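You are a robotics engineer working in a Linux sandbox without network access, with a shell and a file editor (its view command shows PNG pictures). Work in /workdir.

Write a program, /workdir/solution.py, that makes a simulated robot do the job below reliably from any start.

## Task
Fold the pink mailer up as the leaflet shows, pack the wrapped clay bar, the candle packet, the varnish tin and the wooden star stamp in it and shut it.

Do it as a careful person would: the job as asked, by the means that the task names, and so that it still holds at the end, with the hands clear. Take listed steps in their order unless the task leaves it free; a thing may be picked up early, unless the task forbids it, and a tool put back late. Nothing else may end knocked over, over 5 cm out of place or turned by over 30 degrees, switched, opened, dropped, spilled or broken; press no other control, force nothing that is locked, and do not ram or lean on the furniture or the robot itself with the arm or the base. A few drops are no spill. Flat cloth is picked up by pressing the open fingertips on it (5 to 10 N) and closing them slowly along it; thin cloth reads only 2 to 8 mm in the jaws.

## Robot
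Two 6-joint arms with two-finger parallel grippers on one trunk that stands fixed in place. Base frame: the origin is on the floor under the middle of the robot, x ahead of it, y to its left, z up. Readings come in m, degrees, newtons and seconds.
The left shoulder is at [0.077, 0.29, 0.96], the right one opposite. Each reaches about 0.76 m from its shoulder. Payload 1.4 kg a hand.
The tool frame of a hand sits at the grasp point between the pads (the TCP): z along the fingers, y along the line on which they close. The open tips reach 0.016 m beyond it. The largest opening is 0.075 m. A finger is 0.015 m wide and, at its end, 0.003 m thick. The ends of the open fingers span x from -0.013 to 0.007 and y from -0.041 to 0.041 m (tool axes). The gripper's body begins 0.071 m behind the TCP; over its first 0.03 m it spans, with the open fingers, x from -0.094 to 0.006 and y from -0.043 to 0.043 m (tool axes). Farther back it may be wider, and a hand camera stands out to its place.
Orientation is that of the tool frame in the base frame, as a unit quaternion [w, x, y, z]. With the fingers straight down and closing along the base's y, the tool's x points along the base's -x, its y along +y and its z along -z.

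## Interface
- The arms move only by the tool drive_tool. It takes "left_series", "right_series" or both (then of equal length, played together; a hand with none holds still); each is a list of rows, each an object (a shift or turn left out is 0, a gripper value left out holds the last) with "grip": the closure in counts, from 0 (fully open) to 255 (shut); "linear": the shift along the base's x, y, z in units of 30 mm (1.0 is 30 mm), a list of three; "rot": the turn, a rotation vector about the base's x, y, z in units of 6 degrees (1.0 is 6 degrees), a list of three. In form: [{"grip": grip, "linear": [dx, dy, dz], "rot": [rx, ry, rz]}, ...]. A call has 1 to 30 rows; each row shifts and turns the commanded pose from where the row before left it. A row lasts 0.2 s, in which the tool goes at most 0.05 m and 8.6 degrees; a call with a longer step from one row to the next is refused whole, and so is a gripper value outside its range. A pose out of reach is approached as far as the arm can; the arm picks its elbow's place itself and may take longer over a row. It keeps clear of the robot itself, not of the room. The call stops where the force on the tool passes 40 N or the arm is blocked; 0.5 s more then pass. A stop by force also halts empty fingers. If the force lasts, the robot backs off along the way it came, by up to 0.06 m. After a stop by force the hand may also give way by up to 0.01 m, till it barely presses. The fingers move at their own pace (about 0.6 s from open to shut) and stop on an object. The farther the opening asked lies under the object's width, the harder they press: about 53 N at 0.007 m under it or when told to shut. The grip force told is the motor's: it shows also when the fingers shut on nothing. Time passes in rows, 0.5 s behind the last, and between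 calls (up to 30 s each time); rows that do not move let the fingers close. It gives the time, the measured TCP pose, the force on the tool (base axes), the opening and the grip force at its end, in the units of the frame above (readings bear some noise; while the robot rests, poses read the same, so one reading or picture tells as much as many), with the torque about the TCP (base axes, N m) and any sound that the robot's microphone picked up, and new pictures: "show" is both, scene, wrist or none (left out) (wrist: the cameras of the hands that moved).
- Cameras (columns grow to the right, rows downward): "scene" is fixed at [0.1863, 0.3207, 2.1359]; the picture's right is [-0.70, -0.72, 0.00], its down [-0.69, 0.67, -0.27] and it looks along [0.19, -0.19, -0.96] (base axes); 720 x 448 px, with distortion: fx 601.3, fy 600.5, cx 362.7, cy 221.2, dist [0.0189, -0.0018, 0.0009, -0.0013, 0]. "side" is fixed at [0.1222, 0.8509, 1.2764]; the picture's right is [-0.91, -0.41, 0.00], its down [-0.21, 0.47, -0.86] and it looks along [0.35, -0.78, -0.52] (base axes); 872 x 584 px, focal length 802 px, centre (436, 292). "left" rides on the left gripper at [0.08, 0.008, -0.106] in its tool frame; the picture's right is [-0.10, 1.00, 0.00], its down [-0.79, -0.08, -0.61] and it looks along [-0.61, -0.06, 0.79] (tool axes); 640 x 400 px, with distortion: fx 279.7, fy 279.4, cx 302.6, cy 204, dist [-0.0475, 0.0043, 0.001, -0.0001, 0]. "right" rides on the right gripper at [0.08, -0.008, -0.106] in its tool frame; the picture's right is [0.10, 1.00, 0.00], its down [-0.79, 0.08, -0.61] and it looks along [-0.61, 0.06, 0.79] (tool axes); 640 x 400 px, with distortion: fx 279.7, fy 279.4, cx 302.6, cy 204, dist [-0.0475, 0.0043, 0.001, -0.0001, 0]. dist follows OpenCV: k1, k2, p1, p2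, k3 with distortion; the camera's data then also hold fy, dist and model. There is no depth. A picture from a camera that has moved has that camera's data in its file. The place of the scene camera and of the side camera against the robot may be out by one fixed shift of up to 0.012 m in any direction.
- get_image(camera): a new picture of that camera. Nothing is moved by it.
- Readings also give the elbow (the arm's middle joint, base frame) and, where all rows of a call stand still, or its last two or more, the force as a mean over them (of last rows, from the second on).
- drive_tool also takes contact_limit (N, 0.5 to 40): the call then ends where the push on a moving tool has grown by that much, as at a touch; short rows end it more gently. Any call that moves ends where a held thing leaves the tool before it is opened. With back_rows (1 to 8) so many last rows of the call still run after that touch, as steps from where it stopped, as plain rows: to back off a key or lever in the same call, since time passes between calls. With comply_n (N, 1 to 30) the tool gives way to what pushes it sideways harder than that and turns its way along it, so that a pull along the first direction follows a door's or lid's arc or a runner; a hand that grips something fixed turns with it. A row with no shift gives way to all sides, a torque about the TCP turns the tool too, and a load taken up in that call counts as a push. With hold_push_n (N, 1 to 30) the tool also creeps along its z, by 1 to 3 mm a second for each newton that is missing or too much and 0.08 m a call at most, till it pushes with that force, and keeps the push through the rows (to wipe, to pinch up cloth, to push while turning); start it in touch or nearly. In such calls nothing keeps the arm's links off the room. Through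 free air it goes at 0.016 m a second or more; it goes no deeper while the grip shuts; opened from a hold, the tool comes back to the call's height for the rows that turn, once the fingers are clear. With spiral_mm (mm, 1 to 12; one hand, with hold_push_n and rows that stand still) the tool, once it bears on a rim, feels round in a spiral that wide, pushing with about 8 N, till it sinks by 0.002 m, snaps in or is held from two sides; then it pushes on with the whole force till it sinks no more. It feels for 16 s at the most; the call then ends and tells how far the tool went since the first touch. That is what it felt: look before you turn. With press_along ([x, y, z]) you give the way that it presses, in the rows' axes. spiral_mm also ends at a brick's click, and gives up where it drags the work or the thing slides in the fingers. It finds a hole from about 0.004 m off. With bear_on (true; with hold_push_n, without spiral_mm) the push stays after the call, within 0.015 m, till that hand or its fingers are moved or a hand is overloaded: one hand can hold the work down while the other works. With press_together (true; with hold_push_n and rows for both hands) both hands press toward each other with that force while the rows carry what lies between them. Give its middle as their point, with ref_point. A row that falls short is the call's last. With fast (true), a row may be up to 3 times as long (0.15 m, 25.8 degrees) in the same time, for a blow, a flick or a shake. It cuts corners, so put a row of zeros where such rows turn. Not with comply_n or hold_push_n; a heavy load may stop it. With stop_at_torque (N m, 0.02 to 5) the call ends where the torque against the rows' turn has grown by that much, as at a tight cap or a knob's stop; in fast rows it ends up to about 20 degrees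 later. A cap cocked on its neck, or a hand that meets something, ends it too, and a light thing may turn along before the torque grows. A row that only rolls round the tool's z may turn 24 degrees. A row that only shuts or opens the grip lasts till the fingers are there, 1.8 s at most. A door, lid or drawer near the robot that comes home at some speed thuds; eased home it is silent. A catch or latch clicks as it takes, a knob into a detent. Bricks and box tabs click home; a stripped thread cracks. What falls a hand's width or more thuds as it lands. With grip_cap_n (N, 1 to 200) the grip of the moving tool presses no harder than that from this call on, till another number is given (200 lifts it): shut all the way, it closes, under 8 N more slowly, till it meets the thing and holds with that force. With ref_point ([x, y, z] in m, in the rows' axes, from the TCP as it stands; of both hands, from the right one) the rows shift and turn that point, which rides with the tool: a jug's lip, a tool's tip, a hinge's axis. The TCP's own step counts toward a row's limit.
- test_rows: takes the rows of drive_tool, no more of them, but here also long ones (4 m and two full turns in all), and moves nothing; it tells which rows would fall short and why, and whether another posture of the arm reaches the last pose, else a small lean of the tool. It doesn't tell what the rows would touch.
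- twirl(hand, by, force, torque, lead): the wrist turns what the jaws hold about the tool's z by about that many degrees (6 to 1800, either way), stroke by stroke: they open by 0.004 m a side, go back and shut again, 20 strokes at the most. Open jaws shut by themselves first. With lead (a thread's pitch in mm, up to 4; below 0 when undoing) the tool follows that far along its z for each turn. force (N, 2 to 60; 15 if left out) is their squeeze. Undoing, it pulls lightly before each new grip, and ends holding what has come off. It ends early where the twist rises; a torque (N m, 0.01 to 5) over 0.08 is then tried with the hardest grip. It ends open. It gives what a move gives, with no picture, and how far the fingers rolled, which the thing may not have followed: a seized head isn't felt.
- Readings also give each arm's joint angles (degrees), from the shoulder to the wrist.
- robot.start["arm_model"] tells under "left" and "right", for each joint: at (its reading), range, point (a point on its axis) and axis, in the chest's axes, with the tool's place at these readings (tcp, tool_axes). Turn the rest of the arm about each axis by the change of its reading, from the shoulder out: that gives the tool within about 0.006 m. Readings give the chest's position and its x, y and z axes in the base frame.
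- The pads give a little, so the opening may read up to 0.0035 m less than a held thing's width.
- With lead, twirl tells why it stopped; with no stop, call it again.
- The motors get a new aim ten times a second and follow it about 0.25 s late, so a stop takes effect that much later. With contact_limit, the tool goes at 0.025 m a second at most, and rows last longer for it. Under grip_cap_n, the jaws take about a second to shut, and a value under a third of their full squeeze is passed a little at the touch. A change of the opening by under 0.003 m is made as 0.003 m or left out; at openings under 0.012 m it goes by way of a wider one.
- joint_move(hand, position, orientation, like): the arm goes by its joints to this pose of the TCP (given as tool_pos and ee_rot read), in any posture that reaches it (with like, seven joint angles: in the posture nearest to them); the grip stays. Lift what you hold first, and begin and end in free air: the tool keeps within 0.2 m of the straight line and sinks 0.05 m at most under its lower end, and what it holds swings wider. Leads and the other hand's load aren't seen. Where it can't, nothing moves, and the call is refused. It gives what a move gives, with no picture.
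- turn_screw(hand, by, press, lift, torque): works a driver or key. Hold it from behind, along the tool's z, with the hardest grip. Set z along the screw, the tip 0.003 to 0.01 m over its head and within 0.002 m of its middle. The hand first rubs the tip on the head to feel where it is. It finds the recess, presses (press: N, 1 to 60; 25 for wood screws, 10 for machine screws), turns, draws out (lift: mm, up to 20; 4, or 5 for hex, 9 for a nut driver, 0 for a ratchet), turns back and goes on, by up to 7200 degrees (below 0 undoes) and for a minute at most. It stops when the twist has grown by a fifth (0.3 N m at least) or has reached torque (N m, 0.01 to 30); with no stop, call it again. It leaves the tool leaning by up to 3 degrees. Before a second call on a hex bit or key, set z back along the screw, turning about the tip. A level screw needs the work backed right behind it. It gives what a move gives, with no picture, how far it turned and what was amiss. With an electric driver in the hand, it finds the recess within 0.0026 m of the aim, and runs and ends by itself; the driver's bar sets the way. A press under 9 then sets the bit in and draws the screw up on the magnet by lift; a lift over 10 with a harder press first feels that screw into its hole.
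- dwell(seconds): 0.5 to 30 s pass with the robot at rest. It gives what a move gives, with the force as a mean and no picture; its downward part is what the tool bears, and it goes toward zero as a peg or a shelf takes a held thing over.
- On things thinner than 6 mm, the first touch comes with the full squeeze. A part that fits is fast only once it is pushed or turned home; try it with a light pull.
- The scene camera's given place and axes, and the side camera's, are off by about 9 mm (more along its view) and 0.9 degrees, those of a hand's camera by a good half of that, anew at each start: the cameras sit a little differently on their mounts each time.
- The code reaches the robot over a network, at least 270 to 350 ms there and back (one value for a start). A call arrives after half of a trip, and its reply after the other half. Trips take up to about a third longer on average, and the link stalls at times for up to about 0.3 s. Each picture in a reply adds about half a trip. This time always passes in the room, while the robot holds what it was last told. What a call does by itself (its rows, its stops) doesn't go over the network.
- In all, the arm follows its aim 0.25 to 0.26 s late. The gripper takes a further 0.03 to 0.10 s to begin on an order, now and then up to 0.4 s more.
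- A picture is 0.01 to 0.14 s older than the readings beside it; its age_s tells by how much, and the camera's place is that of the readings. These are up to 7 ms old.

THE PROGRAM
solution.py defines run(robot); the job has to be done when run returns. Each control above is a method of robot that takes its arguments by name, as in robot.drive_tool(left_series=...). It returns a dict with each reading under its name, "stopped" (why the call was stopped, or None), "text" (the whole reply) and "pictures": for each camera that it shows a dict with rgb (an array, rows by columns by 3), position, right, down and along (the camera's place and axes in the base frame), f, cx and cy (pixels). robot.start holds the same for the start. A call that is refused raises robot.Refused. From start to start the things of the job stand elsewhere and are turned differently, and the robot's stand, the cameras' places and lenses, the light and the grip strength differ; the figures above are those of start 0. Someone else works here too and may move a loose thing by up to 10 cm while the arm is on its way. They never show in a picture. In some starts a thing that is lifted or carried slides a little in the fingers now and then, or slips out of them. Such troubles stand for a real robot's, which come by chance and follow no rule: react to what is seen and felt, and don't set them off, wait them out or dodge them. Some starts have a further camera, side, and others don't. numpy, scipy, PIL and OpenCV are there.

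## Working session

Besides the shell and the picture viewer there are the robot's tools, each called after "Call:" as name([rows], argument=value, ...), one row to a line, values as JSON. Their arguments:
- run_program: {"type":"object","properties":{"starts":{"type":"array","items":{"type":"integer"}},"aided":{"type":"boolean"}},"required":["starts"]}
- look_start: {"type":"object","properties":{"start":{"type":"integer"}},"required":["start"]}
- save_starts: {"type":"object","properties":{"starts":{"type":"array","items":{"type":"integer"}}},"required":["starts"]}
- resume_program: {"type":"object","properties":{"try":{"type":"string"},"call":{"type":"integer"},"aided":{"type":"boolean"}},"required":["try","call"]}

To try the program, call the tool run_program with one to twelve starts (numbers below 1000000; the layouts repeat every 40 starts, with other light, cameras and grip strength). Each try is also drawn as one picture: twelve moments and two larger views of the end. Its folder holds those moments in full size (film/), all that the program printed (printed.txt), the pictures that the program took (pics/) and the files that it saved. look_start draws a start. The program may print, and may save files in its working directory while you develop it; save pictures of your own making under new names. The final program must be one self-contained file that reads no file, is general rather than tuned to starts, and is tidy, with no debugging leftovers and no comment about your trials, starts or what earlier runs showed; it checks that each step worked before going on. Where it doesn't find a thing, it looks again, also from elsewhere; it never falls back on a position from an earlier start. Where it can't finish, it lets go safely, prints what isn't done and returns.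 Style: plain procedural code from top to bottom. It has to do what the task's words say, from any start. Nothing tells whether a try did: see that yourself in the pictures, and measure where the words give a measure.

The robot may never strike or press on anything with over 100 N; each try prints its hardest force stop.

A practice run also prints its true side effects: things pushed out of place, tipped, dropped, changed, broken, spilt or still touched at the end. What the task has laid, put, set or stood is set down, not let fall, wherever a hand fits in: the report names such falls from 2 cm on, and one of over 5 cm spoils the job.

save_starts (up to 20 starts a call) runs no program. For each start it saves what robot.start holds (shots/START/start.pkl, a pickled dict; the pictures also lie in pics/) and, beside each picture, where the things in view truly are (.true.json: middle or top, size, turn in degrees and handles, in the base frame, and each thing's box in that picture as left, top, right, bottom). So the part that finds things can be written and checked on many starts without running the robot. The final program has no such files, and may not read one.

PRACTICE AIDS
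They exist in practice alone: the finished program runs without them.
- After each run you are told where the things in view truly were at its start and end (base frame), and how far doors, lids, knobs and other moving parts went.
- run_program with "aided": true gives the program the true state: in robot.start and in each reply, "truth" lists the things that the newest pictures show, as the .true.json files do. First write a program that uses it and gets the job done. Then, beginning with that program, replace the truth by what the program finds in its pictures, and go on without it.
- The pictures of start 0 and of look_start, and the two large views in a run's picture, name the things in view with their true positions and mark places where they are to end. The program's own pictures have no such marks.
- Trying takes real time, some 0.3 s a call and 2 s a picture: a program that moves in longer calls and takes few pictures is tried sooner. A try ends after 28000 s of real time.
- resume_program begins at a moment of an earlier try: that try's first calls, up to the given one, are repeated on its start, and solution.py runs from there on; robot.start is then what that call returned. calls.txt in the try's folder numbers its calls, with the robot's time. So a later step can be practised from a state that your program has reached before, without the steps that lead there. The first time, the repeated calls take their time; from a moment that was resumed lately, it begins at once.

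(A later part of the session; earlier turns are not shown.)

```bash
cd /workdir && cat src/a_core.py src/a_shape.py
```

```text
"""Fold the pink mailer, pack the four things in it and shut it.

Lengths are in millimetres and angles in degrees throughout. The mailer's own frame has its
origin on the table under the middle of its floor, x to its right wall and y to its lid.
"""
import re
from contextlib import suppress
from itertools import chain as chained, islice, product

import cv2
import numpy as np
from scipy.spatial import cKDTree
from scipy.spatial.distance import cdist

HANDS = ("left", "right")
SIDE = {"left": 1, "right": -1}
TABLE = 740.0
CARD = 3.0
UP = np.array([0.0, 0.0, 1.0])
S = {}


class Setback(Exception):
    """A step has not worked; the text says how."""


def other(hand):
    return HANDS[1 - HANDS.index(hand)]


# ---------------------------------------------------------------- rotations

def turn(vector):
    return cv2.Rodrigues(np.radians(np.asarray(vector, float)))[0]


def turn_of(matrix):
    return np.degrees(cv2.Rodrigues(np.ascontiguousarray(matrix))[0].ravel())


def about_z(angle):
    return turn([0, 0, angle])


def wrap(angle):
    return (angle + 180) % 360 - 180


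def unit(v):
    return np.asarray(v, float) / np.linalg.norm(v)


def bearing(v):
    return np.degrees(np.arctan2(v[1], v[0]))


def square_up(matrix):
    u, _, v = np.linalg.svd(matrix)
    return u @ v


def from_quaternion(q):
    sine = np.linalg.norm(q[1:])
    return turn(np.array(q[1:]) / max(sine, 1e-9) * 2 * np.degrees(np.arctan2(sine, q[0])))


def to_quaternion(matrix):
    v = np.radians(turn_of(matrix))
    angle = max(np.linalg.norm(v), 1e-9)
    return [float(np.cos(angle / 2))] + [float(x) for x in v / angle * np.sin(angle / 2)]


def attitude(heading, pitch=0.0, roll=0.0):
    """Fingers down, heels to the heading; pitch swings the tips there, roll swings them to its left."""
    return about_z(heading) @ turn([roll, 0, 0]) @ turn([0, -pitch, 0]) @ np.diag([-1.0, 1.0, -1.0])


# ---------------------------------------------------------------- the arms

JOINTS = [0, 1, 3, 4, 5, 6]
STIFFNESS = np.array([80.0, 80.0, 80.0, 10.0, 10.0, 10.0])       # N m per radian
DEAD_BAND = np.array([0.25, 1.3, 0.9, 0.9, 0.75, 0.55])          # lag that friction causes
SAG = np.array([0.0, 0.07, 0.1, 0.6, 0.6, 0.0])                  # degrees per N m of weight
LINK_MASS = np.array([1.47, 0.98, 0.47, 0.4, 0.6])
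TIP = np.array([0.0, 0.0, 16.0])
OPEN = 75.0
# Calibration: joint offsets, turn and shift of the base, turn and shift of the hand's camera.
CAL_SPREAD = np.array([1.2, 1.2, 0.8, 2.8, 1.2, 4.0, 0.5, 0.8, 1.0, 7, 5, 2, 0.35, 0.35, 0.35, 5, 5, 5])


def read_joints(hand):
    """The joint angles, refined with the finer reading of the tool's pose."""
    reply = S["reply"]
    place = np.array(reply[hand + "_tool_pos"]) * 1000
    q = np.array(reply[hand + "_joint angles"])[JOINTS]
    finer = solve(S[hand], place, from_quaternion(reply[hand + "_ee_rot"]), q)[0]
    return q + np.clip(finer - q, -0.05, 0.05)


def set_up_arms(robot):
    S.clear()
    S.update(robot=robot, reply=robot.start, box=None, folds={}, items={}, fixtures=np.zeros((1, 3)),
             scene=None, load=None, sightings=[], fingertips={}, heard=[], holder=None)
    chest = np.array(robot.start["chest position"]) * 1000
    for hand in HANDS:
        model = robot.start["arm_model"][hand]
        axis = np.array(model["axis"])[JOINTS]
        S[hand] = arm = dict(
            at=np.array(model["at"])[JOINTS], limits=np.array(model["range"])[JOINTS],
            point=np.array(model["point"])[JOINTS] * 1000 + chest,
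            axis=axis / np.linalg.norm(axis, axis=1)[:, None],
            tcp=np.array(model["tcp"]) * 1000 + chest, axes=square_up(np.array(model["tool_axes"]).T),
            cal=np.zeros(18), dead=DEAD_BAND.copy(), bias=np.zeros(6), drag=np.zeros(6),
            push=np.zeros(6), width=OPEN, lags=[])
        arm["q"] = arm["aim"] = read_joints(hand)
        arm["sent"] = chain(arm, arm["q"])[:2]
        lens = robot.start["pictures"][hand]
        place, axes = arm["sent"]
        arm["mount"] = (axes.T @ (np.array(lens["position"]) * 1000 - place),
                        axes.T @ square_up(np.c_[lens["right"], lens["down"], lens["along"]]))


def chain(arm, q):
    """Place and axes of the TCP by the arm's model, and a point on each joint with its axis."""
    axes, shift = np.eye(3), np.zeros(3)
    points, lines = np.empty((6, 3)), np.empty((6, 3))
    for i in range(6):
        points[i], lines[i] = axes @ arm["point"][i] + shift, axes @ arm["axis"][i]
        axes = axes @ turn(arm["axis"][i] * (q[i] - arm["at"][i]))
        shift = points[i] - axes @ arm["point"][i]
    return axes @ arm["tcp"] + shift, axes @ arm["axes"], points, lines


def solve(arm, place, axes, q):
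    """Joint angles near q that put the model's TCP there, and by how much they miss."""
    q = np.array(q, float)
    for _ in range(40):
        p, a, points, lines = chain(arm, q)
        miss = np.r_[place - p, np.radians(turn_of(axes @ a.T)) * 200]
        if np.linalg.norm(miss) < 0.01:
            break
        jacobian = np.vstack([np.cross(lines, p - points).T, lines.T * 200])
        step = jacobian.T @ np.linalg.solve(jacobian @ jacobian.T + 4 * np.eye(6), miss)
        q += np.degrees(step * min(1, 0.3 / np.abs(step).max()))
    return q, np.linalg.norm(miss)


def sag(arm, q):
    _, axes, p, lines = chain(arm, q)
    centres = np.array([(p[1] + p[2]) / 2, (p[2] + p[3]) / 2, (p[3] + p[4]) / 2, p[4], p[5] + 20 * axes[:, 2]])
    torque = np.zeros(6)
    for j in range(1, 5):
        lever = LINK_MASS[j - 1:] @ (centres[j - 1:] - p[j]) / 1000
        torque[j] = 9.81 * (lever[0] * lines[j, 1] - lever[1] * lines[j, 0])
    return SAG * torque


BASE_PIVOT = np.array([430.0, 0.0, TABLE])


def true_pose(arm, q, cal=None):
    """Where the fingertips truly are at these readings, and the tool's axes."""
    cal = arm["cal"] if cal is None else cal
    place, axes = chain(arm, q + cal[:6] + sag(arm, q))[:2]
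    base = turn(cal[6:9])
    return base @ (place + axes @ TIP - BASE_PIVOT) + BASE_PIVOT + cal[9:12], base @ axes


def camera_pose(arm, q, cal=None):
    cal = arm["cal"] if cal is None else cal
    tip, axes = true_pose(arm, q, cal)
    return tip + axes @ (arm["mount"][0] + cal[15:18] - TIP), axes @ turn(cal[12:15]) @ arm["mount"][1]


def joints_for(arm, tip, axes, near=None):
    """The readings at which the fingertips are truly there, and the room left to the joints' ends."""
    cal = arm["cal"]
    base = turn(cal[6:9])
    axes = base.T @ axes
    place = base.T @ (tip - BASE_PIVOT - cal[9:12]) + BASE_PIVOT - axes @ TIP
    if near is None:
        wrist = place - axes @ [44.0, 0.0, 166.0] - arm["point"][0]
        bearing = np.degrees(np.arctan2(wrist[1], wrist[0]))
        heel = np.degrees(np.arctan2(-axes[1, 0], -axes[0, 0]))
        near = np.array([bearing * arm["axis"][0, 2], 45.0, 95.0, 30.0, 90.0, 0.0])
        near[5] = -wrap(heel - bearing) * arm["axis"][0, 2]
    q, miss = solve(arm, place, axes, near)
    q = q - cal[:6] - sag(arm, q - cal[:6])
    room = np.minimum(q - arm["limits"][:, 0], arm["limits"][:, 1] - q)
    room[2] -= 4
    return q, room.min() if miss < 0.1 else -90.0


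def tip_now(hand):
    return true_pose(S[hand], read_joints(hand))


def tip_meant(hand):
    return true_pose(S[hand], S[hand]["q"])


# ---------------------------------------------------------------- moving

def to(tip=None, axes=None, width=None, push=(0, 0, 0), free=False, step=None):
    """A waypoint: place of the fingertips, tool axes, opening, and the force that the tips are to exert
    (with the torque about them, where there are six numbers).

    A free waypoint is reached by any clear way rather than along a line; step is its own pace."""
    return dict(tip=tip, axes=axes, width=width, push=np.r_[push, np.zeros(6 - len(push))], free=free, step=step)


def yield_of(arm, q, push):
    """How far the joints give under a force at the fingertips."""
    place, axes, points, lines = chain(arm, q)
    return np.degrees((np.cross(lines, place + axes @ TIP - points) @ push[:3] + lines @ push[3:]) / 1000 / STIFFNESS)


def plan_leg(arm, start, goal, count):
    """The rows of one leg: joint angles, force and opening for each."""
    q, push, width = start
    tip, axes = true_pose(arm, q)
    end_tip = tip if goal["tip"] is None else np.asarray(goal["tip"], float)
    end_axes = axes if goal["axes"] is None else goal["axes"]
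    width = width if goal["width"] is None else goal["width"]
    swing = turn_of(end_axes @ axes.T)
    rows = []
    for k in np.arange(1, count + 1) / count:
        q, room = joints_for(arm, tip + (end_tip - tip) * k, turn(swing * k) @ axes, q)
        if room < 0:
            raise Setback("a pose that the job needs is out of reach")
        rows.append((q, push + (goal["push"] - push) * k, width))
    return rows


def leg_length(arm, start, goal, step, swing):
    poses = [true_pose(arm, start[0])] + [true_pose(arm, row[0]) for row in plan_leg(arm, start, goal, 3)]
    far = max(np.linalg.norm(b[0] - a[0]) for a, b in zip(poses, poses[1:])) * 3
    wide = max(np.linalg.norm(turn_of(b[1] @ a[1].T)) for a, b in zip(poses, poses[1:])) * 3
    firm = np.linalg.norm((goal["push"] - start[1])[:3]) / 4
    return int(np.ceil(max(far / (goal["step"] or step), wide / swing, firm, 1) - 1e-6))


def move(left=None, right=None, step=30.0, swing=7.0, rest=0, show=None, **options):
    """Take one or both hands through their waypoints together; step and swing are the pace of a row."""
    ways = {hand: way if isinstance(way, list) else [way]
            for hand, way in zip(HANDS, (left, right)) if way is not None}
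    for hand in list(ways):
        if ways[hand][0]["free"]:
            travel(hand, ways[hand][0], show if len(ways[hand]) == 1 else None)
            ways[hand] = ways[hand][1:]
    ways = {hand: way for hand, way in ways.items() if way}
    if not ways:
        return
    plans = {hand: [(S[hand]["q"], S[hand]["push"], S[hand]["width"])] for hand in ways}
    for leg in range(max(map(len, ways.values()))):
        goals = {hand: way[leg] if leg < len(way) else to(push=way[-1]["push"]) for hand, way in ways.items()}
        count = max(leg_length(S[hand], plans[hand][-1], goals[hand], step, swing) for hand in ways)
        for hand in ways:
            plans[hand] += plan_leg(S[hand], plans[hand][-1], goals[hand], count)
    aims = {hand: [aim_for(S[hand], *row) for row in plan[1:] + plan[-1:] * rest] for hand, plan in plans.items()}
    send(aims, show, **options)


def aim_for(arm, q, push, width):
    """The pose to command so that the soft joints come to q against friction and the force."""
    arm["drag"] = np.clip(arm["drag"] + (q - arm["q"]) / 0.15, -1, 1)
    arm.update(q=q, push=push, width=width)
    aim = q + arm["drag"] * arm["dead"] + arm["bias"] + yield_of(arm, q, push)
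    arm["aim"] = np.clip(aim, arm["limits"][:, 0] + 0.5, arm["limits"][:, 1] - 0.5)
    return chain(arm, arm["aim"])[:2] + (width,)


def send(aims, show=None, **options):
    """Command the poses in turn."""
    series, leads_to = {hand: [] for hand in aims}, []
    for k, poses in enumerate(zip(*aims.values())):
        steps = [(place - S[hand]["sent"][0], turn_of(axes @ S[hand]["sent"][1].T))
                 for hand, (place, axes, _) in zip(aims, poses)]
        parts = int(max(max(np.linalg.norm(d) / 49.5, np.linalg.norm(r) / 8.5) for d, r in steps)) + 1
        leads_to += [k] * parts
        for hand, (place, axes, width), (d, r) in zip(aims, poses, steps):
            series[hand] += [dict(linear=(d / parts / 30).tolist(), rot=(r / parts / 6).tolist(),
                                  grip=int(round(255 * (1 - width / OPEN))))] * parts
            S[hand]["sent"] = (place, axes)
    for first in range(0, len(leads_to), 30):
        extra = dict(show=show) if show and first + 30 >= len(leads_to) else {}
        reply = call("drive_tool", **{hand + "_series": rows[first:first + 30] for hand, rows in series.items()}, **extra, **options)
        lost = re.search(r"row (\d+).*left the tool", reply["text"])
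        if lost:
            last = {hand: S[hand]["sent"] + (S[hand]["width"],) for hand in HANDS}
            for hand in HANDS:
                S[hand]["sent"] = chain(S[hand], read_joints(hand))[:2]
            reached = leads_to[min(first + int(lost[1]), len(leads_to) - 1)]
            for hand in set(HANDS) - set(aims):
                send({hand: [last[hand]] * 2})
            return send({hand: poses[reached:] for hand, poses in aims.items()}, show, **options)
        if reply["stopped"] or "out of reach" in reply["text"]:
            for hand in HANDS:
                take_stock(hand)
            raise Setback("a move was cut short: " + str(reply["stopped"] or "out of reach"))


def call(name, **arguments):
    try:
        reply = getattr(S["robot"], name)(**arguments)
    except S["robot"].Refused as refusal:
        for hand in HANDS:
            take_stock(hand)
        raise Setback("a call was refused: " + str(refusal))
    if "clock" in reply:
        S["reply"] = reply
    S["heard"] += re.findall("click", reply["text"])
    return reply


def drive(hand, way, **pace):
    move(**{hand: way}, **pace)


def opening(hand):
    return S["reply"][hand + "_width"] * 1000


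def squeeze(hand):
    return S["reply"][hand + "_grasp_force"]


def astray(hand):
    return tip_now(hand)[0] - tip_meant(hand)[0]


def insist(holds, fault):
    if not holds:
        raise Setback(fault)


def take_stock(hand):
    """After a move that was cut short, go on from where the arm is."""
    arm = S[hand]
    arm.update(q=read_joints(hand), push=np.zeros(6), drag=np.zeros(6))
    arm["sent"] = chain(arm, arm["q"])[:2]


def anchor(hand):
    """Set the commanded pose outright, in free air, so that the rows count from a known place."""
    arm = S[hand]
    place, axes = chain(arm, arm["q"])[:2]
    like = np.insert(arm["q"], 2, 0.0).tolist()
    call("joint_move", hand=hand, position=(place / 1000).tolist(), orientation=to_quaternion(axes), like=like)
    arm.update(sent=(place, axes), aim=arm["q"].copy(), drag=np.zeros(6))


def learn_friction(hand):
    """Refit each joint's lag from the moves that ended in free air."""
    arm = S[hand]
    arm["lags"].append((arm["drag"].copy(), arm["aim"] - read_joints(hand)))
    drag, lag = (np.array(x) for x in zip(*arm["lags"][-24:]))
    for j in range(6):
        sure = np.abs(drag[:, j]) > 0.99
        rows = np.vstack([np.c_[drag[sure, j], np.ones(sure.sum())], np.eye(2)])
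        arm["dead"][j], arm["bias"][j] = np.linalg.lstsq(rows, np.r_[lag[sure, j], DEAD_BAND[j], 0], rcond=None)[0]


def give_of(arm, q):
    """How far the fingertips give way for each newton, as a matrix."""
    place, axes, points, lines = chain(arm, q)
    levers = np.cross(lines, place + axes @ TIP - points)
    return levers.T @ (levers / STIFFNESS[:, None]) / 1000


def force_short(hand):
    """The further force that would bring the fingertips to where they are meant to be."""
    arm = S[hand]
    return np.linalg.solve(give_of(arm, arm["q"]) + 1.5 * np.eye(3), tip_meant(hand)[0] - tip_now(hand)[0])


def strive(hand, way, more):
    """Go to a waypoint with some more force than it asks; gives what to add at the next one, by how far this falls short."""
    drive(hand, dict(way, push=way["push"] + np.r_[more, 0, 0, 0]), step=6, swing=4, rest=2)
    return more + 0.5 * force_short(hand)


# ---------------------------------------------------------------- the mailer's shape

def both_halves(half):
    return np.vstack([half, np.array(half)[::-1] * [-1, 1]])


# Each panel as it lies flat: the panel that it hangs on, how far out their crease is and which way, its outline.
PANELS = {
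    "floor": (None, 0.0, (0, 0), both_halves([(93.3, -56.5), (93.3, 56.5)])),
    "front": ("floor", 56.5, (0, -1), both_halves([(7, -107.5), (10.5, -115.2), (91, -115.2), (91, -56.5)])),
    "back": ("floor", 56.5, (0, 1), both_halves([(91, 56.5), (91, 115.5)])),
    "lid": ("back", 115.5, (0, 1), both_halves([(82, 115.5), (82, 225)])),
    "tuck": ("lid", 225.0, (0, 1), both_halves([(78.5, 225), (78.5, 254), (76.5, 262.5), (72, 269.8), (65, 275.2), (56, 277.4)]))}
EAR = np.array([(90, 58.7), (139.5, 58.7), (143.3, 63), (143.3, 97.5), (117.8, 111.4), (90, 113.3)])
SIDE_PANELS = {
    "front ear": ("front", 90.0, (EAR * [1, -1])[::-1]),
    "back ear": ("back", 90.0, EAR),
    "wall": ("floor", 93.3, [(93.3, -57.9), (152.3, -57.9), (152.3, 57.9), (93.3, 57.9)]),
    "top": ("{} wall", 152.3, [(152.3, -54.3), (159.1, -54.3), (159.1, 54.3), (152.3, 54.3)]),
    "inner": ("{} top", 159.1, [(159.1, -54), (217, -50.8), (217, -41), (219.7, -38.5), (219.7, -20.5), (217, -18),
                                (217, 18), (219.7, 20.5), (219.7, 38.5), (217, 41), (217, 50.8), (159.1, 54)]),
    "wing": ("lid", 82.0, [(82, 117), (86, 117), (98.7, 122.6), (109.5, 131.2), (117.5, 140.2), (124.3, 149.3),
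                           (133, 164), (133, 200.7), (82, 218)])}
PANELS.update({f"{side} {name}": (parent.format(side), crease, (-SIDE[side], 0),
                                  (np.array(outline) * [-SIDE[side], 1])[::-SIDE[side]])
               for side in HANDS for name, (parent, crease, outline) in SIDE_PANELS.items()})


def placed(box, points):
    """From the mailer's frame to the robot's; box is its x, y and turn."""
    return np.asarray(points, float) @ about_z(box[2]).T + [box[0], box[1], TABLE]


def panel_poses(box, folds):
    """For each panel, the turn and shift that take its flat outline to where it is."""
    poses = {None: (about_z(box[2]), placed(box, [0, 0, CARD / 2]))}
    for name, (parent, crease, outward, _) in PANELS.items():
        out = np.array([*outward, 0.0])
        fold = turn(folds.get(name, 0.0) * np.array([out[1], -out[0], 0.0]))
        axes, shift = poses[parent]
        poses[name] = (axes @ fold, shift + axes @ (out - fold @ out) * crease)
    return poses


def flat(points):
    return np.c_[points, np.zeros(len(points))]


def speckle(outline, gap=14.0):
    """Points all over a panel."""
    xs, ys = (np.arange(low + gap / 2, high, gap) for low, high in zip(outline.min(0), outline.max(0)))
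    inside = [(x, y) for x in xs for y in ys if cv2.pointPolygonTest(outline.astype(np.float32), (x, y), False) > 0]
    rim = [np.linspace(a, b, int(np.linalg.norm(b - a) / gap) + 2)[1:] for a, b in zip(outline, np.roll(outline, -1, 0))]
    return flat(np.vstack(rim + inside))


SPECKLES = {name: speckle(panel[3]) for name, panel in PANELS.items()}


def mailer_points(box, folds):
    poses = panel_poses(box, folds)
    return np.vstack([SPECKLES[name] @ poses[name][0].T + poses[name][1] for name in PANELS])


# ---------------------------------------------------------------- the things that go in it

# Length, width, the heights between which it is coloured, that colour, and whether it has a white label.
ITEMS = {"clay bar": (62, 40, 1, 18, (0.72, -0.7), True),
         "candle packet": (60, 30, 1, 18, (-0.68, -0.73), True),
         "varnish tin": (39, 39, 12, 19, (-0.72, 0.7), False),
         "star stamp": (34, 34, 1, 18, (0.55, -0.83), False)}


def item_outline(name):
    half = np.array(ITEMS[name][:2]) / 2
    if name == "varnish tin":
        return half * [about_z(angle)[:2, 0] for angle in range(0, 360, 20)]
    return half * [(1, 1), (1, -1), (-1, -1), (-1, 1)]


SPECKLES.update({name: speckle(item_outline(name)) + 16 * UP for name in ITEMS})


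# ---------------------------------------------------------------- getting about without touching anything

def beads(start, end, first, last, count):
    """A row of balls, each as place and radius."""
    start, end = np.r_[start, first], np.r_[end, last]
    return start + np.arange(count)[:, None] / (count - 1) * (end - start)


# In the tool's axes, from the fingertips: the gripper with its camera, and one finger at the middle.
GRIPPER = np.vstack([beads((-44, 0, -182), (-44, 0, -120), 32, 32, 3), beads((-5, 0, -150), (80, 0, -126), 9, 18, 4)]
                    + [beads((x, -30, -102), (x, 30, -102), 17, 17, 3) for x in (-80, -44, -8)])
FINGER = np.vstack([beads((0, 2, -5), (-4, 10, -72), 5, 12, 6), beads((-22, 4, -30), (-84, 9, -76), 6, 11, 5)])
MARGINS = np.array([22.0, 25.0, 15.0, 12.0])      # to the things, the other arm, the table and the robot's body


def balls(arm, q, width):
    """The arm as balls: upper arm, forearm, wrist, gripper and fingers."""
    cal = arm["cal"]
    place, axes, p, lines = chain(arm, q + cal[:6] + sag(arm, q))
    bend = p[2] + 72 * turn(-42 * lines[2]) @ unit(p[3] - p[2])
    out = np.sign(lines[4] @ (p[4] - p[5])) * lines[4]
    hand = np.vstack([GRIPPER, FINGER + [0, width / 2, 0, 0], FINGER * [1, -1, 1, 1] - [0, width / 2, 0, 0]])
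    hand[:, :3] = place + (hand[:, :3] + TIP) @ axes.T
    whole = np.vstack([beads(p[1], p[2], 42, 42, 6), beads(bend, p[3], 40, 34, 7), beads(p[3], p[4] - 40 * out, 34, 34, 3),
                       beads(p[4] + 10 * out, p[4] + 28 * out, 36, 36, 2), hand])
    whole[:, :3] = (whole[:, :3] - BASE_PIVOT) @ turn(cal[6:9]).T + BASE_PIVOT + cal[9:12]
    return whole


def surroundings(hand, apart_from=None):
    """What a hand has to keep clear of: points on the things, and the other arm as it is and as it is told to be."""
    points = [S["fixtures"]] + [placed(item, SPECKLES[name]) for name, item in S["items"].items() if name != apart_from]
    if S["box"] is not None:
        points.append(mailer_points(S["box"], S["folds"]))
    arm = S[other(hand)]
    return cKDTree(np.vstack(points)), np.vstack([balls(arm, q, arm["width"]) for q in (arm["q"], arm["aim"])])


def clearances(arm, q, width, around):
    things, rival = around
    own = balls(arm, q, width)[4:]
    centre, radius = own[:, :3], own[:, 3]
    body = np.minimum(np.maximum(centre[:, 0] - 170, centre[:, 2] - 925), np.maximum(centre[:, 0] - 80, np.abs(centre[:, 1]) - 120))
    return np.array([(things.query(centre, distance_upper_bound=120)[0] - radius).min(),
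                     (cdist(centre, rival[:, :3]) - radius[:, None] - rival[:, 3]).min(),
                     (centre[:, 2] - radius).min() - TABLE, (body - radius)[2:].min()])


def joint_steps(arm, stations, step, swing):
    """Joint angles from station to station, no further apart than that for the fingertips."""
    rows = []
    for a, b in zip(stations, stations[1:]):
        poses = [chain(arm, a + (b - a) * k)[:2] for k in (0, 0.5, 1)]
        count = 2 * max(max(np.linalg.norm(u[0] - v[0]) / step, np.linalg.norm(turn_of(u[1] @ v[1].T)) / swing)
                        for u, v in zip(poses, poses[1:]))
        rows += list(np.linspace(a, b, int(max(count, np.abs(b - a).max() / swing / 1.5)) + 2)[1:])
    return rows


def find_route(hand, goal, width):
    """Stations between the arm's joint angles and the goal's that keep it clear, and by how much they fail to."""
    arm, around = S[hand], surroundings(hand)
    ends = [(q, chain(arm, q)[0], np.minimum(clearances(arm, q, width, around), MARGINS)) for q in (arm["q"], goal)]
    low, high = (arm["limits"] + [[4, -4], [4, -4], [16, -16], [4, -4], [4, -4], [4, -4]]).T

    def fault(vias):
        total = 0.0
        for q in joint_steps(arm, [arm["q"], *vias, goal], 30, 12)[:-1]:
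            need = np.min([MARGINS] + [gaps - 4 + 0.2 * np.linalg.norm(chain(arm, q)[0] - place) for _, place, gaps in ends], 0)
            total += np.maximum(need - clearances(arm, q, width, around), 0).sum()
        return total

    def drawn_back(q, back, up):
        place, axes = chain(arm, q)[:2]
        return np.clip(solve(arm, place - back * axes[:, 2] + up * UP, axes, q)[0], low, high)
    best, chance = (fault([]), []), np.random.default_rng(0)
    shifts = [(60, 40), (0, 90), (110, 0), (60, 120)]
    for attempt in range(200):
        if best[0] < 3:
            break
        if attempt < len(shifts):
            vias = [drawn_back(q, *shifts[attempt]) for q in (arm["q"], goal)]
            vias.insert(1, np.mean(vias, 0))
        else:
            vias = np.array(best[1] or np.linspace(arm["q"], goal, 5)[1:-1])
            nudge = chance.normal(size=6) * chance.choice([5, 12, 25])
            vias = list(np.clip(vias + np.outer(chance.random(3) < 0.6, nudge), low, high))
        best = min(best, (fault(vias), vias), key=lambda route: route[0])
    return best[1], best[0]


def travel(hand, way, show=None):
    """Take a hand to a waypoint through free air."""
    arm = S[hand]
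    goal, room = joints_for(arm, way["tip"], way["axes"])
    width = arm["width"] if way["width"] is None else way["width"]
    vias, fault = find_route(hand, goal, max(width, arm["width"])) if room >= 0 else ([], np.inf)
    insist(fault <= 40, "there is no clear way for the " + hand + " arm")
    rows = joint_steps(arm, [arm["q"], *vias, goal], 45, 8) + [goal] * (2 if show else 1)
    send({hand: [aim_for(arm, q, np.zeros(6), width) for q in rows]}, show)


def is_free(hand, way, around, margin=8.0):
    """Whether the arm reaches a waypoint with room to spare, and without touching anything there."""
    q, room = joints_for(S[hand], way["tip"], way["axes"])
    return room > 5 and (clearances(S[hand], q, way["width"], around) > [margin, 15, -4, 6]).all()


def back_off():
    """Set down what is carried, let go of the card, and take both hands out of it."""
    S["holder"] = None
    near = [hand for hand in HANDS if clearances(S[hand], S[hand]["q"], S[hand]["width"], surroundings(hand))[[0, 2]].min() < 40
            or S[hand]["width"] < 5 and opening(hand) > 0.9]
    for hand in near:
        with suppress(Setback):
            if S["load"] and opening(hand) > 20 and S[hand]["width"] == 0:
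                drive(hand, to(np.r_[tip_meant(hand)[0][:2], TABLE + S["load"][1][2] + CARD]), step=6, rest=2)
            drive(hand, to(), rest=1)
            drive(hand, to(width=np.clip(opening(hand) + 12, 36, OPEN)), rest=2, grip_cap_n=200)
    for hand in near:
        for back, up in ((45, 0), (25, 25), (0, 30)):
            with suppress(Setback):
                tip, axes = tip_meant(hand)
                clear = -back * axes[:, 2] + up * UP
                drive(hand, [to(tip + 1.6 * clear), to(tip + 2 * clear + 30 * UP)], step=12)
                break
    S["load"] = None
```

```bash
cd /workdir && cat src/d_fold.py
```

```text
# ---------------------------------------------------------------- handling the card

CORNER = np.array([6.0, 0.0, 0.0])      # the corner of the shut fingertips that leads when they are pitched


def work_with(hand):
    """The steps are written for the left hand; for the right one the mailer's frame is mirrored."""
    S["mirror"] = SIDE[hand]
    return hand, other(hand)


def at(x, y, z):
    return placed(S["box"], [S["mirror"] * x, y, z])


def along(x, y, z):
    return about_z(S["box"][2]) @ np.array([S["mirror"] * x, y, z], float)


def facing(heading, pitch=0.0, roll=0.0):
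    return attitude(S["box"][2] + 90 + S["mirror"] * (heading - 90), pitch, S["mirror"] * roll)


def leaning(outward, lean, pitch, away=(1, 0, 0)):
    """Jaws across a crease, the heels pointing away along it, the hand leaning outward from it."""
    lengthwise = np.cross(outward, UP)
    return turn(-lean * lengthwise) @ attitude(bearing(np.sign(lengthwise @ away) * lengthwise), pitch)


def touch(point, axes, push=(0, 0, 0), part=CORNER, width=0.0, **manner):
    """A waypoint that brings a given part of the fingertips to a point."""
    return to(np.asarray(point, float) - axes @ part, axes, width, push, **manner)


def fold(name):
    return S["folds"].get(name, 0.0)


def crease_torque(angle, length):
    """N mm that it takes to bend a fresh crease of this length so far."""
    return length / 186 * min(8 * angle, 70 + 2.2 * angle)


def ray(outward, angle):
    """The direction of a flap that has been raised by an angle, and the way that its end then moves."""
    c, s = np.cos(np.radians(angle)), np.sin(np.radians(angle))
    return c * outward + s * UP, c * UP - s * outward


def pinch(hand, what, way=None):
    drive(hand, way or to(width=0), rest=4)
    rep('pinch ' + what, hand)
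    insist(0.9 < opening(hand) < 9, "the jaws have missed the " + what)


def let_go(hand):
    tip = tip_meant(hand)[0]
    drive(hand, [to(tip, push=-3 * UP), to(tip + 8 * UP), to(tip + 80 * UP)], step=20)


# ---------------------------------------------------------------- bringing the blank to where both hands can work

def short_of_leaflet(box):
    """This pose of the mailer, or one so much nearer that it keeps clear of the leaflet."""
    points = (mailer_points(box, S["folds"]) - placed(S["leaflet"], [0, 0, 0])) @ about_z(S["leaflet"][2])
    room = (0.45 * points[:, 2] - points[:, 0])[np.abs(points[:, 1]) < 225].min(initial=500)
    return box + [min(0, room - 16), 0, 0]


def change_to(goal, start=None):
    start = S["box"] if start is None else start
    return np.r_[goal[:2] - start[:2], wrap(goal[2] - start[2])]


def poses_between(start, change, count):
    return [start] + [short_of_leaflet(start + k * change) for k in np.linspace(0, 1, count)[1:]]


def choose_stations():
    """The long walls are raised with the lid toward the nearer hand, all the rest with the lid away from the robot."""
    S["first"] = "left" if abs(wrap(S["box"][2])) < 90 else "right"
    S["sideways"] = short_of_leaflet(np.array([max(440, S["edge"] + 105), -65.0 * SIDE[S["first"]], 90.0 - 90 * SIDE[S["first"]]]))
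    # Where the leaflet leaves little room, the hands take the blank further out and work more upright.
    S["cramped"] = np.clip((420 - S["sideways"][0]) / 85, 0, 1)
    S["beyond"] = 52 * S["cramped"]
    x, y, angle = S["leaflet"]
    S["station"] = np.array([min(max(425, S["edge"] + 85), x + y * np.tan(np.radians(angle)) - 190), 0.0, -90.0])
    swept = poses_between(S["box"], change_to(S["sideways"]), 9) + poses_between(S["sideways"], change_to(S["station"], S["sideways"]), 9)
    needed = np.any([footprint(box, 25) for box in swept], 0).astype(np.uint8)
    cv2.rectangle(needed, *cells(placed(S["station"], [(-300, -170, 0), (300, 150, 0)])).tolist(), 1, -1)
    S["out of the way"] = cv2.distanceTransform(1 - needed, cv2.DIST_L2, 5) * GRID


PRESS_SPOTS = np.array([(side * x, y, CARD) for side in (1, -1) for x, y in (
    (195, 30), (195, -30), (170, 0), (125, 35), (125, -35), (118, 85), (118, -85), (110, 180), (60, 200), (50, 250),
    (0, 250), (60, 140), (60, -90), (30, -90), (70, 0))])


def at_ease(hand, path):
    """The most upright attitude in which the arm reaches all along a path near the table."""
    way = max(path - S[hand]["point"][0], key=lambda v: np.linalg.norm(v[:2]))
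    return attitude(bearing(way), max(8.0, (np.linalg.norm(way[:2]) - 410) / 4.5))


def pressing_pair(poses):
    """Two spots far apart on the blank that the hands can press on all along its way, as their paths; or None."""
    paths = np.array([placed(box, PRESS_SPOTS) for box in poses]).swapaxes(0, 1)
    usable = {}
    for hand in HANDS:
        around = (cKDTree(S["fixtures"]), np.zeros((1, 4)))
        usable[hand] = [path for path in paths if path[:, 0].min() > S["edge"] + 25 and at_ease(hand, path)[2, 2] < -0.72
                        and all(is_free(hand, touch(point + 2 * UP, at_ease(hand, path)), around) for point in path[::3])]
    pair = max(product(*usable.values()), key=lambda ab: (ab[0] - ab[1])[:, 1].min(), default=None)
    return pair if pair and (pair[0] - pair[1])[:, 1].min() > 110 else None


def slide_blank(goal):
    """Press on the blank with both hands and carry it toward a pose, by one stroke."""
    change = change_to(goal)
    change /= np.ceil(max(abs(change[2]) / 65, 0.01))
    for share in ([1, 1, 1], [0.5, 0.5, 0.5], [0.5, 0.5, 0], [0.25, 0.25, 0.25]):
        poses = poses_between(S["box"], change * share, 7)
        pair = pressing_pair(poses)
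        if pair:
            break
    insist(pair, "the hands cannot both reach the blank")
    ways = {}
    for hand, path in zip(HANDS, pair):
        axes = at_ease(hand, path)
        drag = [2.6 * unit(b - a + 1e-6) - 7 * UP for a, b in zip(path, path[1:])]
        ways[hand] = ([touch(path[0] + 60 * UP, axes, free=True), touch(path[0] + 8 * UP, axes), touch(path[0], axes, -UP, step=2.5),
                       touch(path[0], axes, -7 * UP), touch(path[0], axes, drag[0])]
                      + [touch(p, axes, f) for p, f in zip(path[1:], drag)]
                      + [touch(path[-1], axes, -4 * UP), touch(path[-1] + 6 * UP, axes), touch(path[-1] + 70 * UP, axes)])
    if clearances(S["left"], joints_for(S["left"], ways["left"][0]["tip"], ways["left"][0]["axes"])[0], 0, surroundings("left"))[1] < 20:
        stand_aside("right")
    move(**ways, step=14)
    S["box"] = S["box"] + 0.85 * (poses[-1] - S["box"])


# ---------------------------------------------------------------- the front and back walls

def hold_down(hand, spot, axes):
    drive(hand, [touch(spot + 80 * UP, axes, free=True), touch(spot + 8 * UP, axes), touch(spot, axes, -UP, step=2.5),
                 touch(spot, axes, -18 * UP)], step=20)


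def scoop(hand, edge, outward, width=50.0):
    """Get a finger under the cut edge of a long flat flap; gives the means to place that finger, or None.

    One corner of the pad lifts the edge by friction. The finger then rocks about that corner till its
    other corner hangs below the card, leans back and slips in."""
    lengthwise = np.cross(outward, UP)
    side = np.sign(lengthwise[0])

    def finger(point, pitch, lean, push=(0, 0, 0), skew=0.0, **manner):
        axes = turn(-lean * lengthwise) @ attitude(bearing(side * lengthwise) - side * skew, pitch)
        return touch(point, axes, push, np.array([-7.0, side * width / 2, 0.0]), width, **manner)
    start, press = edge + 8 * outward, -4 * outward
    drive(hand, [finger(start + 40 * UP, -2, 10, skew=16, free=True), finger(start + 8 * UP, -2, 10, skew=16),
                 finger(start, -2, 10, -UP, 16, step=2), finger(edge - outward, -2, 10, press - UP, 16, step=1.5),
                 finger(edge - outward, -2, 10, press - 7 * UP, 16)])
    edge = edge + (np.clip(astray(hand) @ outward, -5, 5) - 1) * outward
    rep('seat', hand)
    top = edge + 24 * UP - 1.5 * outward
    drive(hand, [finger(edge + UP, -2, 10, press, 16, step=0.7), finger(top, -2, 7, press, 16, step=5),
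                 finger(top, 32, 7, press, 16), finger(top + UP, 32, 22, press)], swing=4)
    rep('top', hand, pic='scene')
    if astray(hand) @ outward < -10:
        drive(hand, finger(top + 25 * outward + 20 * UP, 32, 22))
        return None
    drive(hand, [finger(top + 2 * UP, 32, 45, press / 2), finger(top - 12 * outward + 12 * UP, 32, 50, press / 4, step=5)], swing=5)
    return finger


def astride(hinge, outward, angle, reach, pitch, width, **manner):
    """A waypoint for the jaws on either side of a flap that stands at an angle."""
    return to(hinge + reach * ray(outward, angle)[0], leaning(outward, 90 - angle, pitch), width, **manner)


def by_lid(wall, lid, torque=0.0, press=0.0, width=0.0, depth=66.0, **manner):
    """A waypoint for the jaws on tuck and lid, which then bend the back wall like a rod.

    wall and lid are their angles to the table, torque is what the wall's crease takes."""
    out = along(0, 1, 0)
    (radial, onward), rod = ray(out, wall), (162 - depth) * ray(out, lid)[0]
    own = np.sign(lid - wall) * crease_torque(abs(lid - wall), 164)
    force = (torque - own) / 59 * onward - press * radial
    return to(at(S["beyond"], 56.5, 1.5) + 59 * radial + rod, leaning(out, 90 - lid, 28), width,
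              np.r_[force, np.cross(force, rod) + own * np.cross(out, UP)], **manner)


def front_pitch():
    return 35 - 5 * S["cramped"]


def by_front(hand, angle, torque=0.0, press=0.0, width=0.0, lift=0.0, aside=False, **manner):
    """A waypoint for the jaws on the front wall: to bend it, or aside toward the hand's own end of it to hold the box.

    There the hand is steeper while its camera has to clear a loose side flap."""
    out, hinge = along(0, -1, 0), placed(S["box"], [-SIDE[hand] * (50 if aside else S["beyond"]), -56.5, 1.5 + lift])
    pitch = front_pitch() if not aside else 19 if fold(hand + " wall") < 70 else 36
    return to(hinge + 14 * ray(out, angle)[0], leaning(out, 90 - angle, pitch, hinge - S[hand]["point"][0]), width,
              np.r_[-press * UP, torque * np.cross(out, UP)], **manner)


def take_lid(hand):
    """Get the jaws round the end of the lid, off the table or where it already stands up."""
    out, wall, lid = along(0, 1, 0), fold("back"), fold("back") + fold("lid")
    if 59 * ray(out, wall)[0][2] + 162 * ray(out, lid)[0][2] > 28:
        end = by_lid(wall, lid, depth=0)["tip"]
        drive(hand, [astride(end, out, max(lid, 36), 50, 28, 70, free=True), astride(end, out, max(lid, 36), -25, 28, 70)], step=15)
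        wall, lid = max(wall, 28), max(lid, 42)
    else:
        middle = 1.4 * S["beyond"] - 30
        finger = next(filter(None, (scoop(hand, at(middle + x, 277.4, -0.5), out) for x in (0, 12, -12))), None)
        insist(finger, "the finger does not get under the lid")
        drive(hand, [finger(at(middle, 56.5, 1.5) + 200 * ray(out, a)[0], 32, 52, 0.7 * ray(out, a)[1]) for a in (15, 25)], step=15)
        wall, lid = 28, 42
    drive(hand, [by_lid(wall, lid, 60, width=50, depth=30), by_lid(wall, lid, 60, width=50)], step=15)
    pinch(hand, "lid", by_lid(wall + 2, lid, 120))


def raise_front(hand, helper):
    """With its back wall set, the blank tilts on the lid; the helper takes the front wall and bends it well past square."""
    back, out = at(S["beyond"], 56.5, 1.5), along(0, 1, 0)
    drive(helper, astride(back, -out, 24, 215, front_pitch(), 60, free=True))
    drive(hand, by_lid(22, 22, -30, 1), swing=5, rest=1)
    rep('tilt', hand, pic='scene')
    drive(helper, astride(back, -out, 24, 127, front_pitch(), 60), step=20)
    pinch(helper, "front wall")
    move(**{hand: [by_lid(30, 23), by_lid(37, 22, 0, 1), by_lid(39, 19, 0, 1)],
            helper: [by_front(helper, 45, 120, lift=28), by_front(helper, 60, 190, lift=5), by_front(helper, 70, 220, 4, step=3)]}, step=15)


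def raise_long_walls():
    """The creases spring back, so each wall is bent far beyond square."""
    hand, helper = work_with(S["first"])
    if fold("front") < 25:
        hold_down(helper, at(20, -25, CARD), facing(0, 15, 25))
        take_lid(hand)
        drive(hand, [by_lid(a, a - 5, crease_torque(a, 186), 3) for a in (50, 75, 100)], swing=5, rest=1)
        rep('back', hand, helper, pic='scene')
        drive(hand, [by_lid(75, 75, 150, 3), by_lid(55, 55, 0, 1)], swing=5)
        let_go(helper)
        S["folds"].update(back=55.0, lid=0.0)
        raise_front(hand, helper)
    else:
        hold_by_front(helper, fold("front"), False)
        take_lid(hand)
        drive(hand, by_lid(39, 19, 0, 1), swing=5)
    drive(helper, [by_front(helper, a, crease_torque(a, 186) + 35 * max(0, a - 132), np.interp(a, [110, 143], [7, 11]))
                   for a in (110, 135, 143)], swing=5, rest=2)
    rep('front', hand, helper, pic='scene')
    drive(helper, [by_front(helper, 110, 150, 7), by_front(helper, 80, 0, 8)], swing=5)
    drive(hand, [by_lid(*stage) for stage in ((65, 55, 120, 3), (90, 68, 240, 6), (112, 76, 300, 8), (130, 80, 330, 9), (146, 82, 720, 10))],
          step=10, swing=5, rest=2)
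    rep('back', hand, helper, pic='scene')
    drive(hand, [by_lid(138, 84, 330, 5), by_lid(125, 84, 200, 4), by_lid(105, 86, 100, 3), by_lid(88, 88, 0, 1)], step=10, swing=5)
    move(**{hand: to(width=40), helper: to(width=40)}, rest=2)
    move(**{hand: by_lid(86, 76, width=40, depth=-25), helper: by_front(helper, 80, width=40, lift=80)})
    S["holder"] = None
    S["folds"].update(front=78.0, back=70.0, lid=-26.0, tuck=0.0)
    stand_aside(hand)
    inspect(helper, "back", "lid", "front")
    insist(min(fold("front"), fold("back")) > 62, "the front and back walls do not stand")


# ---------------------------------------------------------------- holding and shifting the box

def take_hold(hand):
    """Note how the box lies in a hand that has gripped it."""
    tip, axes = tip_now(hand)
    S["hold"] = (hand, axes.T @ (placed(S["box"], [0, 0, 0]) - tip), axes.T @ about_z(S["box"][2])[:, 0])


def follow_hold():
    hand, middle, right = S["hold"]
    tip, axes = tip_now(hand)
    S["box"] = np.r_[(tip + axes @ middle)[:2], bearing(axes @ right)]


def square_to(hand, outward, middle):
    """A panel lies flat between the jaws: correct the box's turn, and its place so that the panel's middle fits."""
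    tip, axes = tip_now(hand)
    normal = axes[:, 1] * np.sign(axes[:, 1] @ outward)
    level = unit(normal * [1, 1, 0])
    shift = normal @ (tip - middle) / (normal @ level)
    S["box"] = S["box"] + np.r_[shift * level[:2], wrap(bearing(level) - bearing(outward))]


def release(lean=0.0):
    """Take the holding hand off the front wall; it leans away by so much as it rises."""
    hand, S["holder"] = S["holder"], None
    if hand:
        tip, axes = tip_meant(hand)
        drive(hand, to(tip), rest=1)
        drive(hand, to(width=38), rest=2)
        drive(hand, [to(tip + 14 * UP, turn(lean * about_z(S["box"][2])[:, 0]) @ axes), to(tip + 100 * UP)])


def hold_by_front(hand, angle, aside=True):
    if S["holder"] != hand:
        release()
        if not is_free(hand, by_front(hand, angle, width=56, lift=10, aside=aside), surroundings(hand), -50):
            stand_aside(other(hand))
        drive(hand, [by_front(hand, angle - 4, width=56, lift=110, aside=aside, free=True), by_front(hand, angle - 2, width=56, lift=10, aside=aside)])
        pinch(hand, "front wall", by_front(hand, angle, lift=10, aside=aside))
        square_to(hand, along(0, -1, 0), at(0, -56.5, 1.5))
        S["holder"] = hand
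    drive(hand, by_front(hand, angle, 0, 12, lift=10, aside=aside), rest=1)
    take_hold(hand)
    S["folds"]["front"] = angle


def shift_box(goal, holder):
    """Slide the box to a pose by the hand that holds it."""
    change, push = change_to(goal), S[holder]["push"]
    if np.abs(change / [8, 8, 3]).max() > 1:
        drive(holder, to(), rest=1)
        take_hold(holder)
        tip, axes = tip_meant(holder)
        held = (tip - at(0, 0, 0)) @ about_z(S["box"][2])
        drive(holder, [to(placed(box, held), about_z(box[2] - S["box"][2]) @ axes) for box in poses_between(S["box"], change, 7)[1:]],
              step=15, swing=5, rest=2)
        follow_hold()
        drive(holder, to(push=push), rest=1)


def hold_at_station(holder, angle):
    """Take the box by its front wall and bring it to its station; a quarter turn takes one hand after the other."""
    change = change_to(S["station"])
    if abs(change[2]) > 55:
        nearer = "left" if change[2] > 0 else "right"
        hold_by_front(nearer, angle)
        shift_box(S["box"] + change * (0.55 + 0.2 * S["cramped"]), nearer)
        release()
    if abs(change[2]) > 20:
        stand_aside(other(holder))
    hold_by_front(holder, angle)
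    shift_box(S["station"], holder)


# ---------------------------------------------------------------- the ears and side walls

def fold_ear(hand, end):
    """Push the left ear of the front (-1) or back (1) wall round, till it springs back to square."""
    out = along(-1, 0, 0)

    def tip(angle, force=0.0, off=6.0, reach=37.0):
        upward, inward = ray(along(0, end, 0), np.interp(angle, [70, 150], [64, 54]) if end > 0 else 80)
        hinge = at(-90, 56.5 * end, 1.5) + 25 * upward
        c, s = np.cos(np.radians(angle)), np.sin(np.radians(angle))
        radial, onward = c * out + s * inward, c * inward - s * out
        axes = leaning(out, np.interp(angle, [0, 150], [38, 28]), np.interp(angle, [0, 150], [20 - 16 * S["cramped"] * (end < 0), 18 + 18 * end]))
        return to(hinge + reach * radial - off * onward, axes, 0, force * onward)
    start = tip(0, off=36, reach=42)
    drive(hand, [to(start["tip"] + 50 * out + 90 * UP, start["axes"], 0, free=True), to(start["tip"] + 30 * out + 15 * UP), start])
    drive(hand, [tip(a, crease_torque(a, 55) / 38) for a in (0, 20, 40, 60, 80, 100, 120, 135, 148, 158)], step=8, rest=1)
    rep('ear', hand, pic='scene')
    drive(hand, [tip(130, 1.3), tip(112, 0.7), tip(90), tip(80, off=18)], step=12)
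    drive(hand, to(tip_meant(hand)[0] + 90 * UP + 30 * out))


def nudge_back_wall(hand):
    """Push the back wall upright again, near its left corner."""
    axes = leaning(along(-1, 0, 0), 66, 22)
    drive(hand, [to(at(-190, 96, 100), axes, 0, free=True), to(at(-130, 96, 45)), to(at(-76, 96, 28)),
                 to(at(-76, 65, 30), push=along(0, -4, 0), step=6)], rest=1)
    rep('nudge', hand, pic='scene')
    drive(hand, [to(at(-76, 90, 30), step=5), to(at(-130, 96, 45)), to(at(-190, 96, 100))])


def beside(way, height, push=(0, 0), **manner):
    """A waypoint for the shut fingers, so far outside the foot of the left wall and so high."""
    out = along(-1, 0, 0)
    return to(at(-93.3 - way, 0, height), leaning(out, np.interp(way, [105, 150], [60, 48]), 20), 0, push[1] * UP - push[0] * out, **manner)


def raise_side(hand, holder):
    """The holder tilts the box, so that a finger gets under the left flap and can push it upright."""
    crease, pivot = np.cross(along(-1, 0, 0), UP), at(93.3, 0, 0)
    (grip, level), push, tilt = tip_meant(holder), S[holder]["push"], turn(9 * crease)
    drive(hand, beside(170, 70, free=True))
    move(**{hand: beside(160, 16), holder: to(pivot + tilt @ (grip - pivot), tilt @ level, push=-2 * UP)}, step=15, swing=3, rest=1)
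    drive(hand, beside(105, 18), step=12)
    move(**{hand: [beside(92, 50), beside(84, 58, (0.5, 1))], holder: [to(grip, level, push=-2 * UP), to(grip, push=push)]}, step=8)
    drive(hand, [beside(62, 76, (1, 1)), beside(35, 88, (1.5, 0.5)), beside(0, 92, (2, 0))], step=12, rest=1)
    rep('raised', hand, holder, pic='scene')
    drive(hand, [beside(45, 80), beside(90, 55), beside(135, 60), beside(150, 165)], step=20)
    follow_hold()


def fold_ears(side):
    """Turn in both ears of a side, and give its flap a first bend so that it clears them later."""
    hand, holder = work_with(side)
    ears, wall = [side + " front ear", side + " back ear"], side + " wall"
    hold_at_station(holder, 80)
    inspect(hand)
    for end, ear in zip((-1, 1), ears):
        if fold(ear) < 60:
            fold_ear(hand, end)
            S["folds"][ear] = 90.0
    if side == S["first"]:
        nudge_back_wall(hand)
    if fold(wall) < 25:
        raise_side(hand, holder)
        S["folds"][wall] = 42.0
    inspect(hand, wall, *ears)
    insist(min(map(fold, ears)) > 60 and fold(wall) > 25, "the " + side + " ears and flap have not stayed")


def slacken(hand):
    """Ease a firm grip to a light one, in which the card can slide."""
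    firm = opening(hand)
    for width, cap in ((0, 8), (firm + 0.1, 200), (firm + 0.5, 200)):
        drive(hand, to(width=width), rest=8, grip_cap_n=cap)
        rep(f'slack {width:.1f} {cap} g{squeeze(hand)}', hand)
        if squeeze(hand) < 18:
            return width
    raise Setback("the " + hand + " grip does not ease")


def clamp_ears(hand):
    """Take both ears of a side in one light pinch and draw them down to the floor.

    The back ear goes along, and with it the back wall comes upright; the pads slide on the front ear."""
    axes = leaning(along(-1, 0, 0), 0, 46)
    drive(hand, [to(at(-90, 16, 155), axes, 36, free=True), to(at(-90, 16, 40), step=20)], rest=1)
    for width, cap in ((1.5, 200), (0, 11), (1.2, 200)):
        drive(hand, to(at(-90, 16, 32), width=20), step=5, rest=2, grip_cap_n=200)
        drive(hand, to(at(-90, 16, 25.5) - astray(hand) * [0.5, 0.5, 1]), step=3, rest=2)
        drive(hand, to(width=width), rest=12 if cap < 200 else 4, grip_cap_n=cap)
        rep(f'light g{squeeze(hand)}', hand, pic='scene')
        insist(1.5 < opening(hand) < 7, "the jaws have missed the ears")
        if not 5 < squeeze(hand) < 18:
            continue
        for push in (5, 8, 12, 16, 20):
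            drive(hand, to(at(-90, 7, 4), push=-push * UP, step=3), rest=1)
            if tip_now(hand)[0][2] < TABLE + 10.5 - 0.17 * push:
                drive(hand, to(width=0, push=-push * UP), rest=3, grip_cap_n=200)
                drive(hand, to(push=-14 * UP), rest=1)
                rep(f'firm {push} g{squeeze(hand)}', hand, pic='scene')
                if squeeze(hand) > 22:
                    return
                break
    raise Setback("the ears do not come level")


def astride_side(outer, inner, push=(0, 0), **manner):
    """A waypoint for both fingertips, each given by its way inward from the left wall's foot and its height."""
    out, span, middle = along(-1, 0, 0), np.subtract(inner, outer), np.add(inner, outer) / 2
    return to(at(middle[0] - 93.3, 0, middle[1]), leaning(out, bearing(span), 20), np.linalg.norm(span),
              push[1] * UP - push[0] * out, **manner)


def roll_over(hand):
    """Raise the left wall and roll its inner half over the ears."""
    drive(hand, [beside(150, 165, free=True), beside(150, 25), beside(85, 25)], step=20)
    for stage in ([((-90, 22), (-70, 65), (0.5, 1))],
                  [((-60, 20), (-32, 80), (1, 0.5)), ((-28, 28), (4, 94), (1.5, 0))],
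                  [((-12, 30), (26, 94), (2, -1)), ((-2, 32), (42, 87), (2, -2))],
                  [((-2, 40), (47, 76), (1.5, -3)), ((-2, 44), (47, 63), (1, -3))],
                  [((-2, 44), (47, 52), (0, -3)), ((-2, 38), (45, 38), (0, -3))]):
        drive(hand, [astride_side(*jaws) for jaws in stage], step=5, swing=4, rest=2)
    rep('over', hand, pic='scene')


def squeeze_home(hand):
    """Squeeze the inner wall home, and draw its tabs down into their slots with a light grip; tells whether they clicked."""
    drive(hand, [astride_side((-2, z), (way, z), (0, -1.5)) for way, z in ((39, 25), (30, 21), (22, 21))], step=5, rest=2)
    rep('roll', hand, pic='scene')
    S["heard"] = []
    drive(hand, astride_side((3, 21), (3.01, 21)), rest=4)
    rep('shut', hand, pic='scene')
    insist(5 < opening(hand) < 12, "the inner wall does not come home")
    width = slacken(hand)
    for z, force in ((17, 6), (13, 10), (10, 14), (8, 18)):
        drive(hand, dict(astride_side((3, z), (3.01, z), (0, -force)), width=width), step=2, rest=2)
        rep('slide', hand, pic='scene')
        if S["heard"]:
            break
    drive(hand, dict(astride_side((3, 14), (3.01, 14)), width=width))
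    drive(hand, astride_side((-10, 14), (17, 14)), rest=1, grip_cap_n=200)
    drive(hand, astride_side((-10, 95), (17, 95)))
    return bool(S["heard"])


def seat_side(hand, free):
    drive(hand, [to(at(-89, 0, 90), facing(0, 0, 28), 0, free=free), to(at(-89, 0, 70)), to(at(-89, 0, 63), step=2),
                 to(at(-89, 0, 61), push=-20 * UP)], rest=2)
    rep('seat', hand, pic='scene')
    let_go(hand)


def lock_side(side):
    """Roll a side wall home. It closes only over ears that lie level, so the other hand sees to that from the far side."""
    hand, holder = side, other(side)
    parts, locked = [side + " wall", side + " top", side + " inner"], dict(back=88.0, front=88.0)
    locked.update(dict.fromkeys(parts, 90.0))
    if fold(parts[0]) > 75 and fold(parts[2]) > 60:
        work_with(hand)
        return seat_side(hand, True)
    if fold(holder + " inner") > 60:
        work_with(holder)
        drive(holder, [to(at(-90, 0, 95), leaning(along(-1, 0, 0), 0, 20), 36, free=True), to(at(-90, 0, 35))])
        drive(holder, to(width=0), rest=3)
        insist(5 < opening(holder) < 12, "the jaws have missed the side wall")
        square_to(holder, along(-1, 0, 0), at(-90, 0, 1.5))
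        drive(holder, to(push=-12 * UP), rest=1)
    else:
        hold_by_front(hand, 88)
        inspect(holder)
        work_with(holder)
        clamp_ears(holder)
        release()
        S["folds"].update(front=88.0, back=86.0)
    inspect(hand)
    work_with(hand)
    S["folds"].update({part: fold(part) for part in parts})
    roll_over(hand)
    clicked = squeeze_home(hand)
    S["folds"].update(locked)
    if not clicked:
        inspect(hand, *parts)
        insist(fold(parts[0]) > 75, "the " + side + " wall's tabs have not gone home")
    seat_side(hand, not clicked)
    stand_aside(hand)
    tip = tip_meant(holder)[0]
    drive(holder, to(tip), rest=1)
    drive(holder, to(width=30), rest=2)
    drive(holder, to(tip + 145 * UP))
    stand_aside(holder)
    inspect(hand, *parts)
    insist(min(map(fold, parts)) > 60, "the " + side + " wall has sprung open")
```

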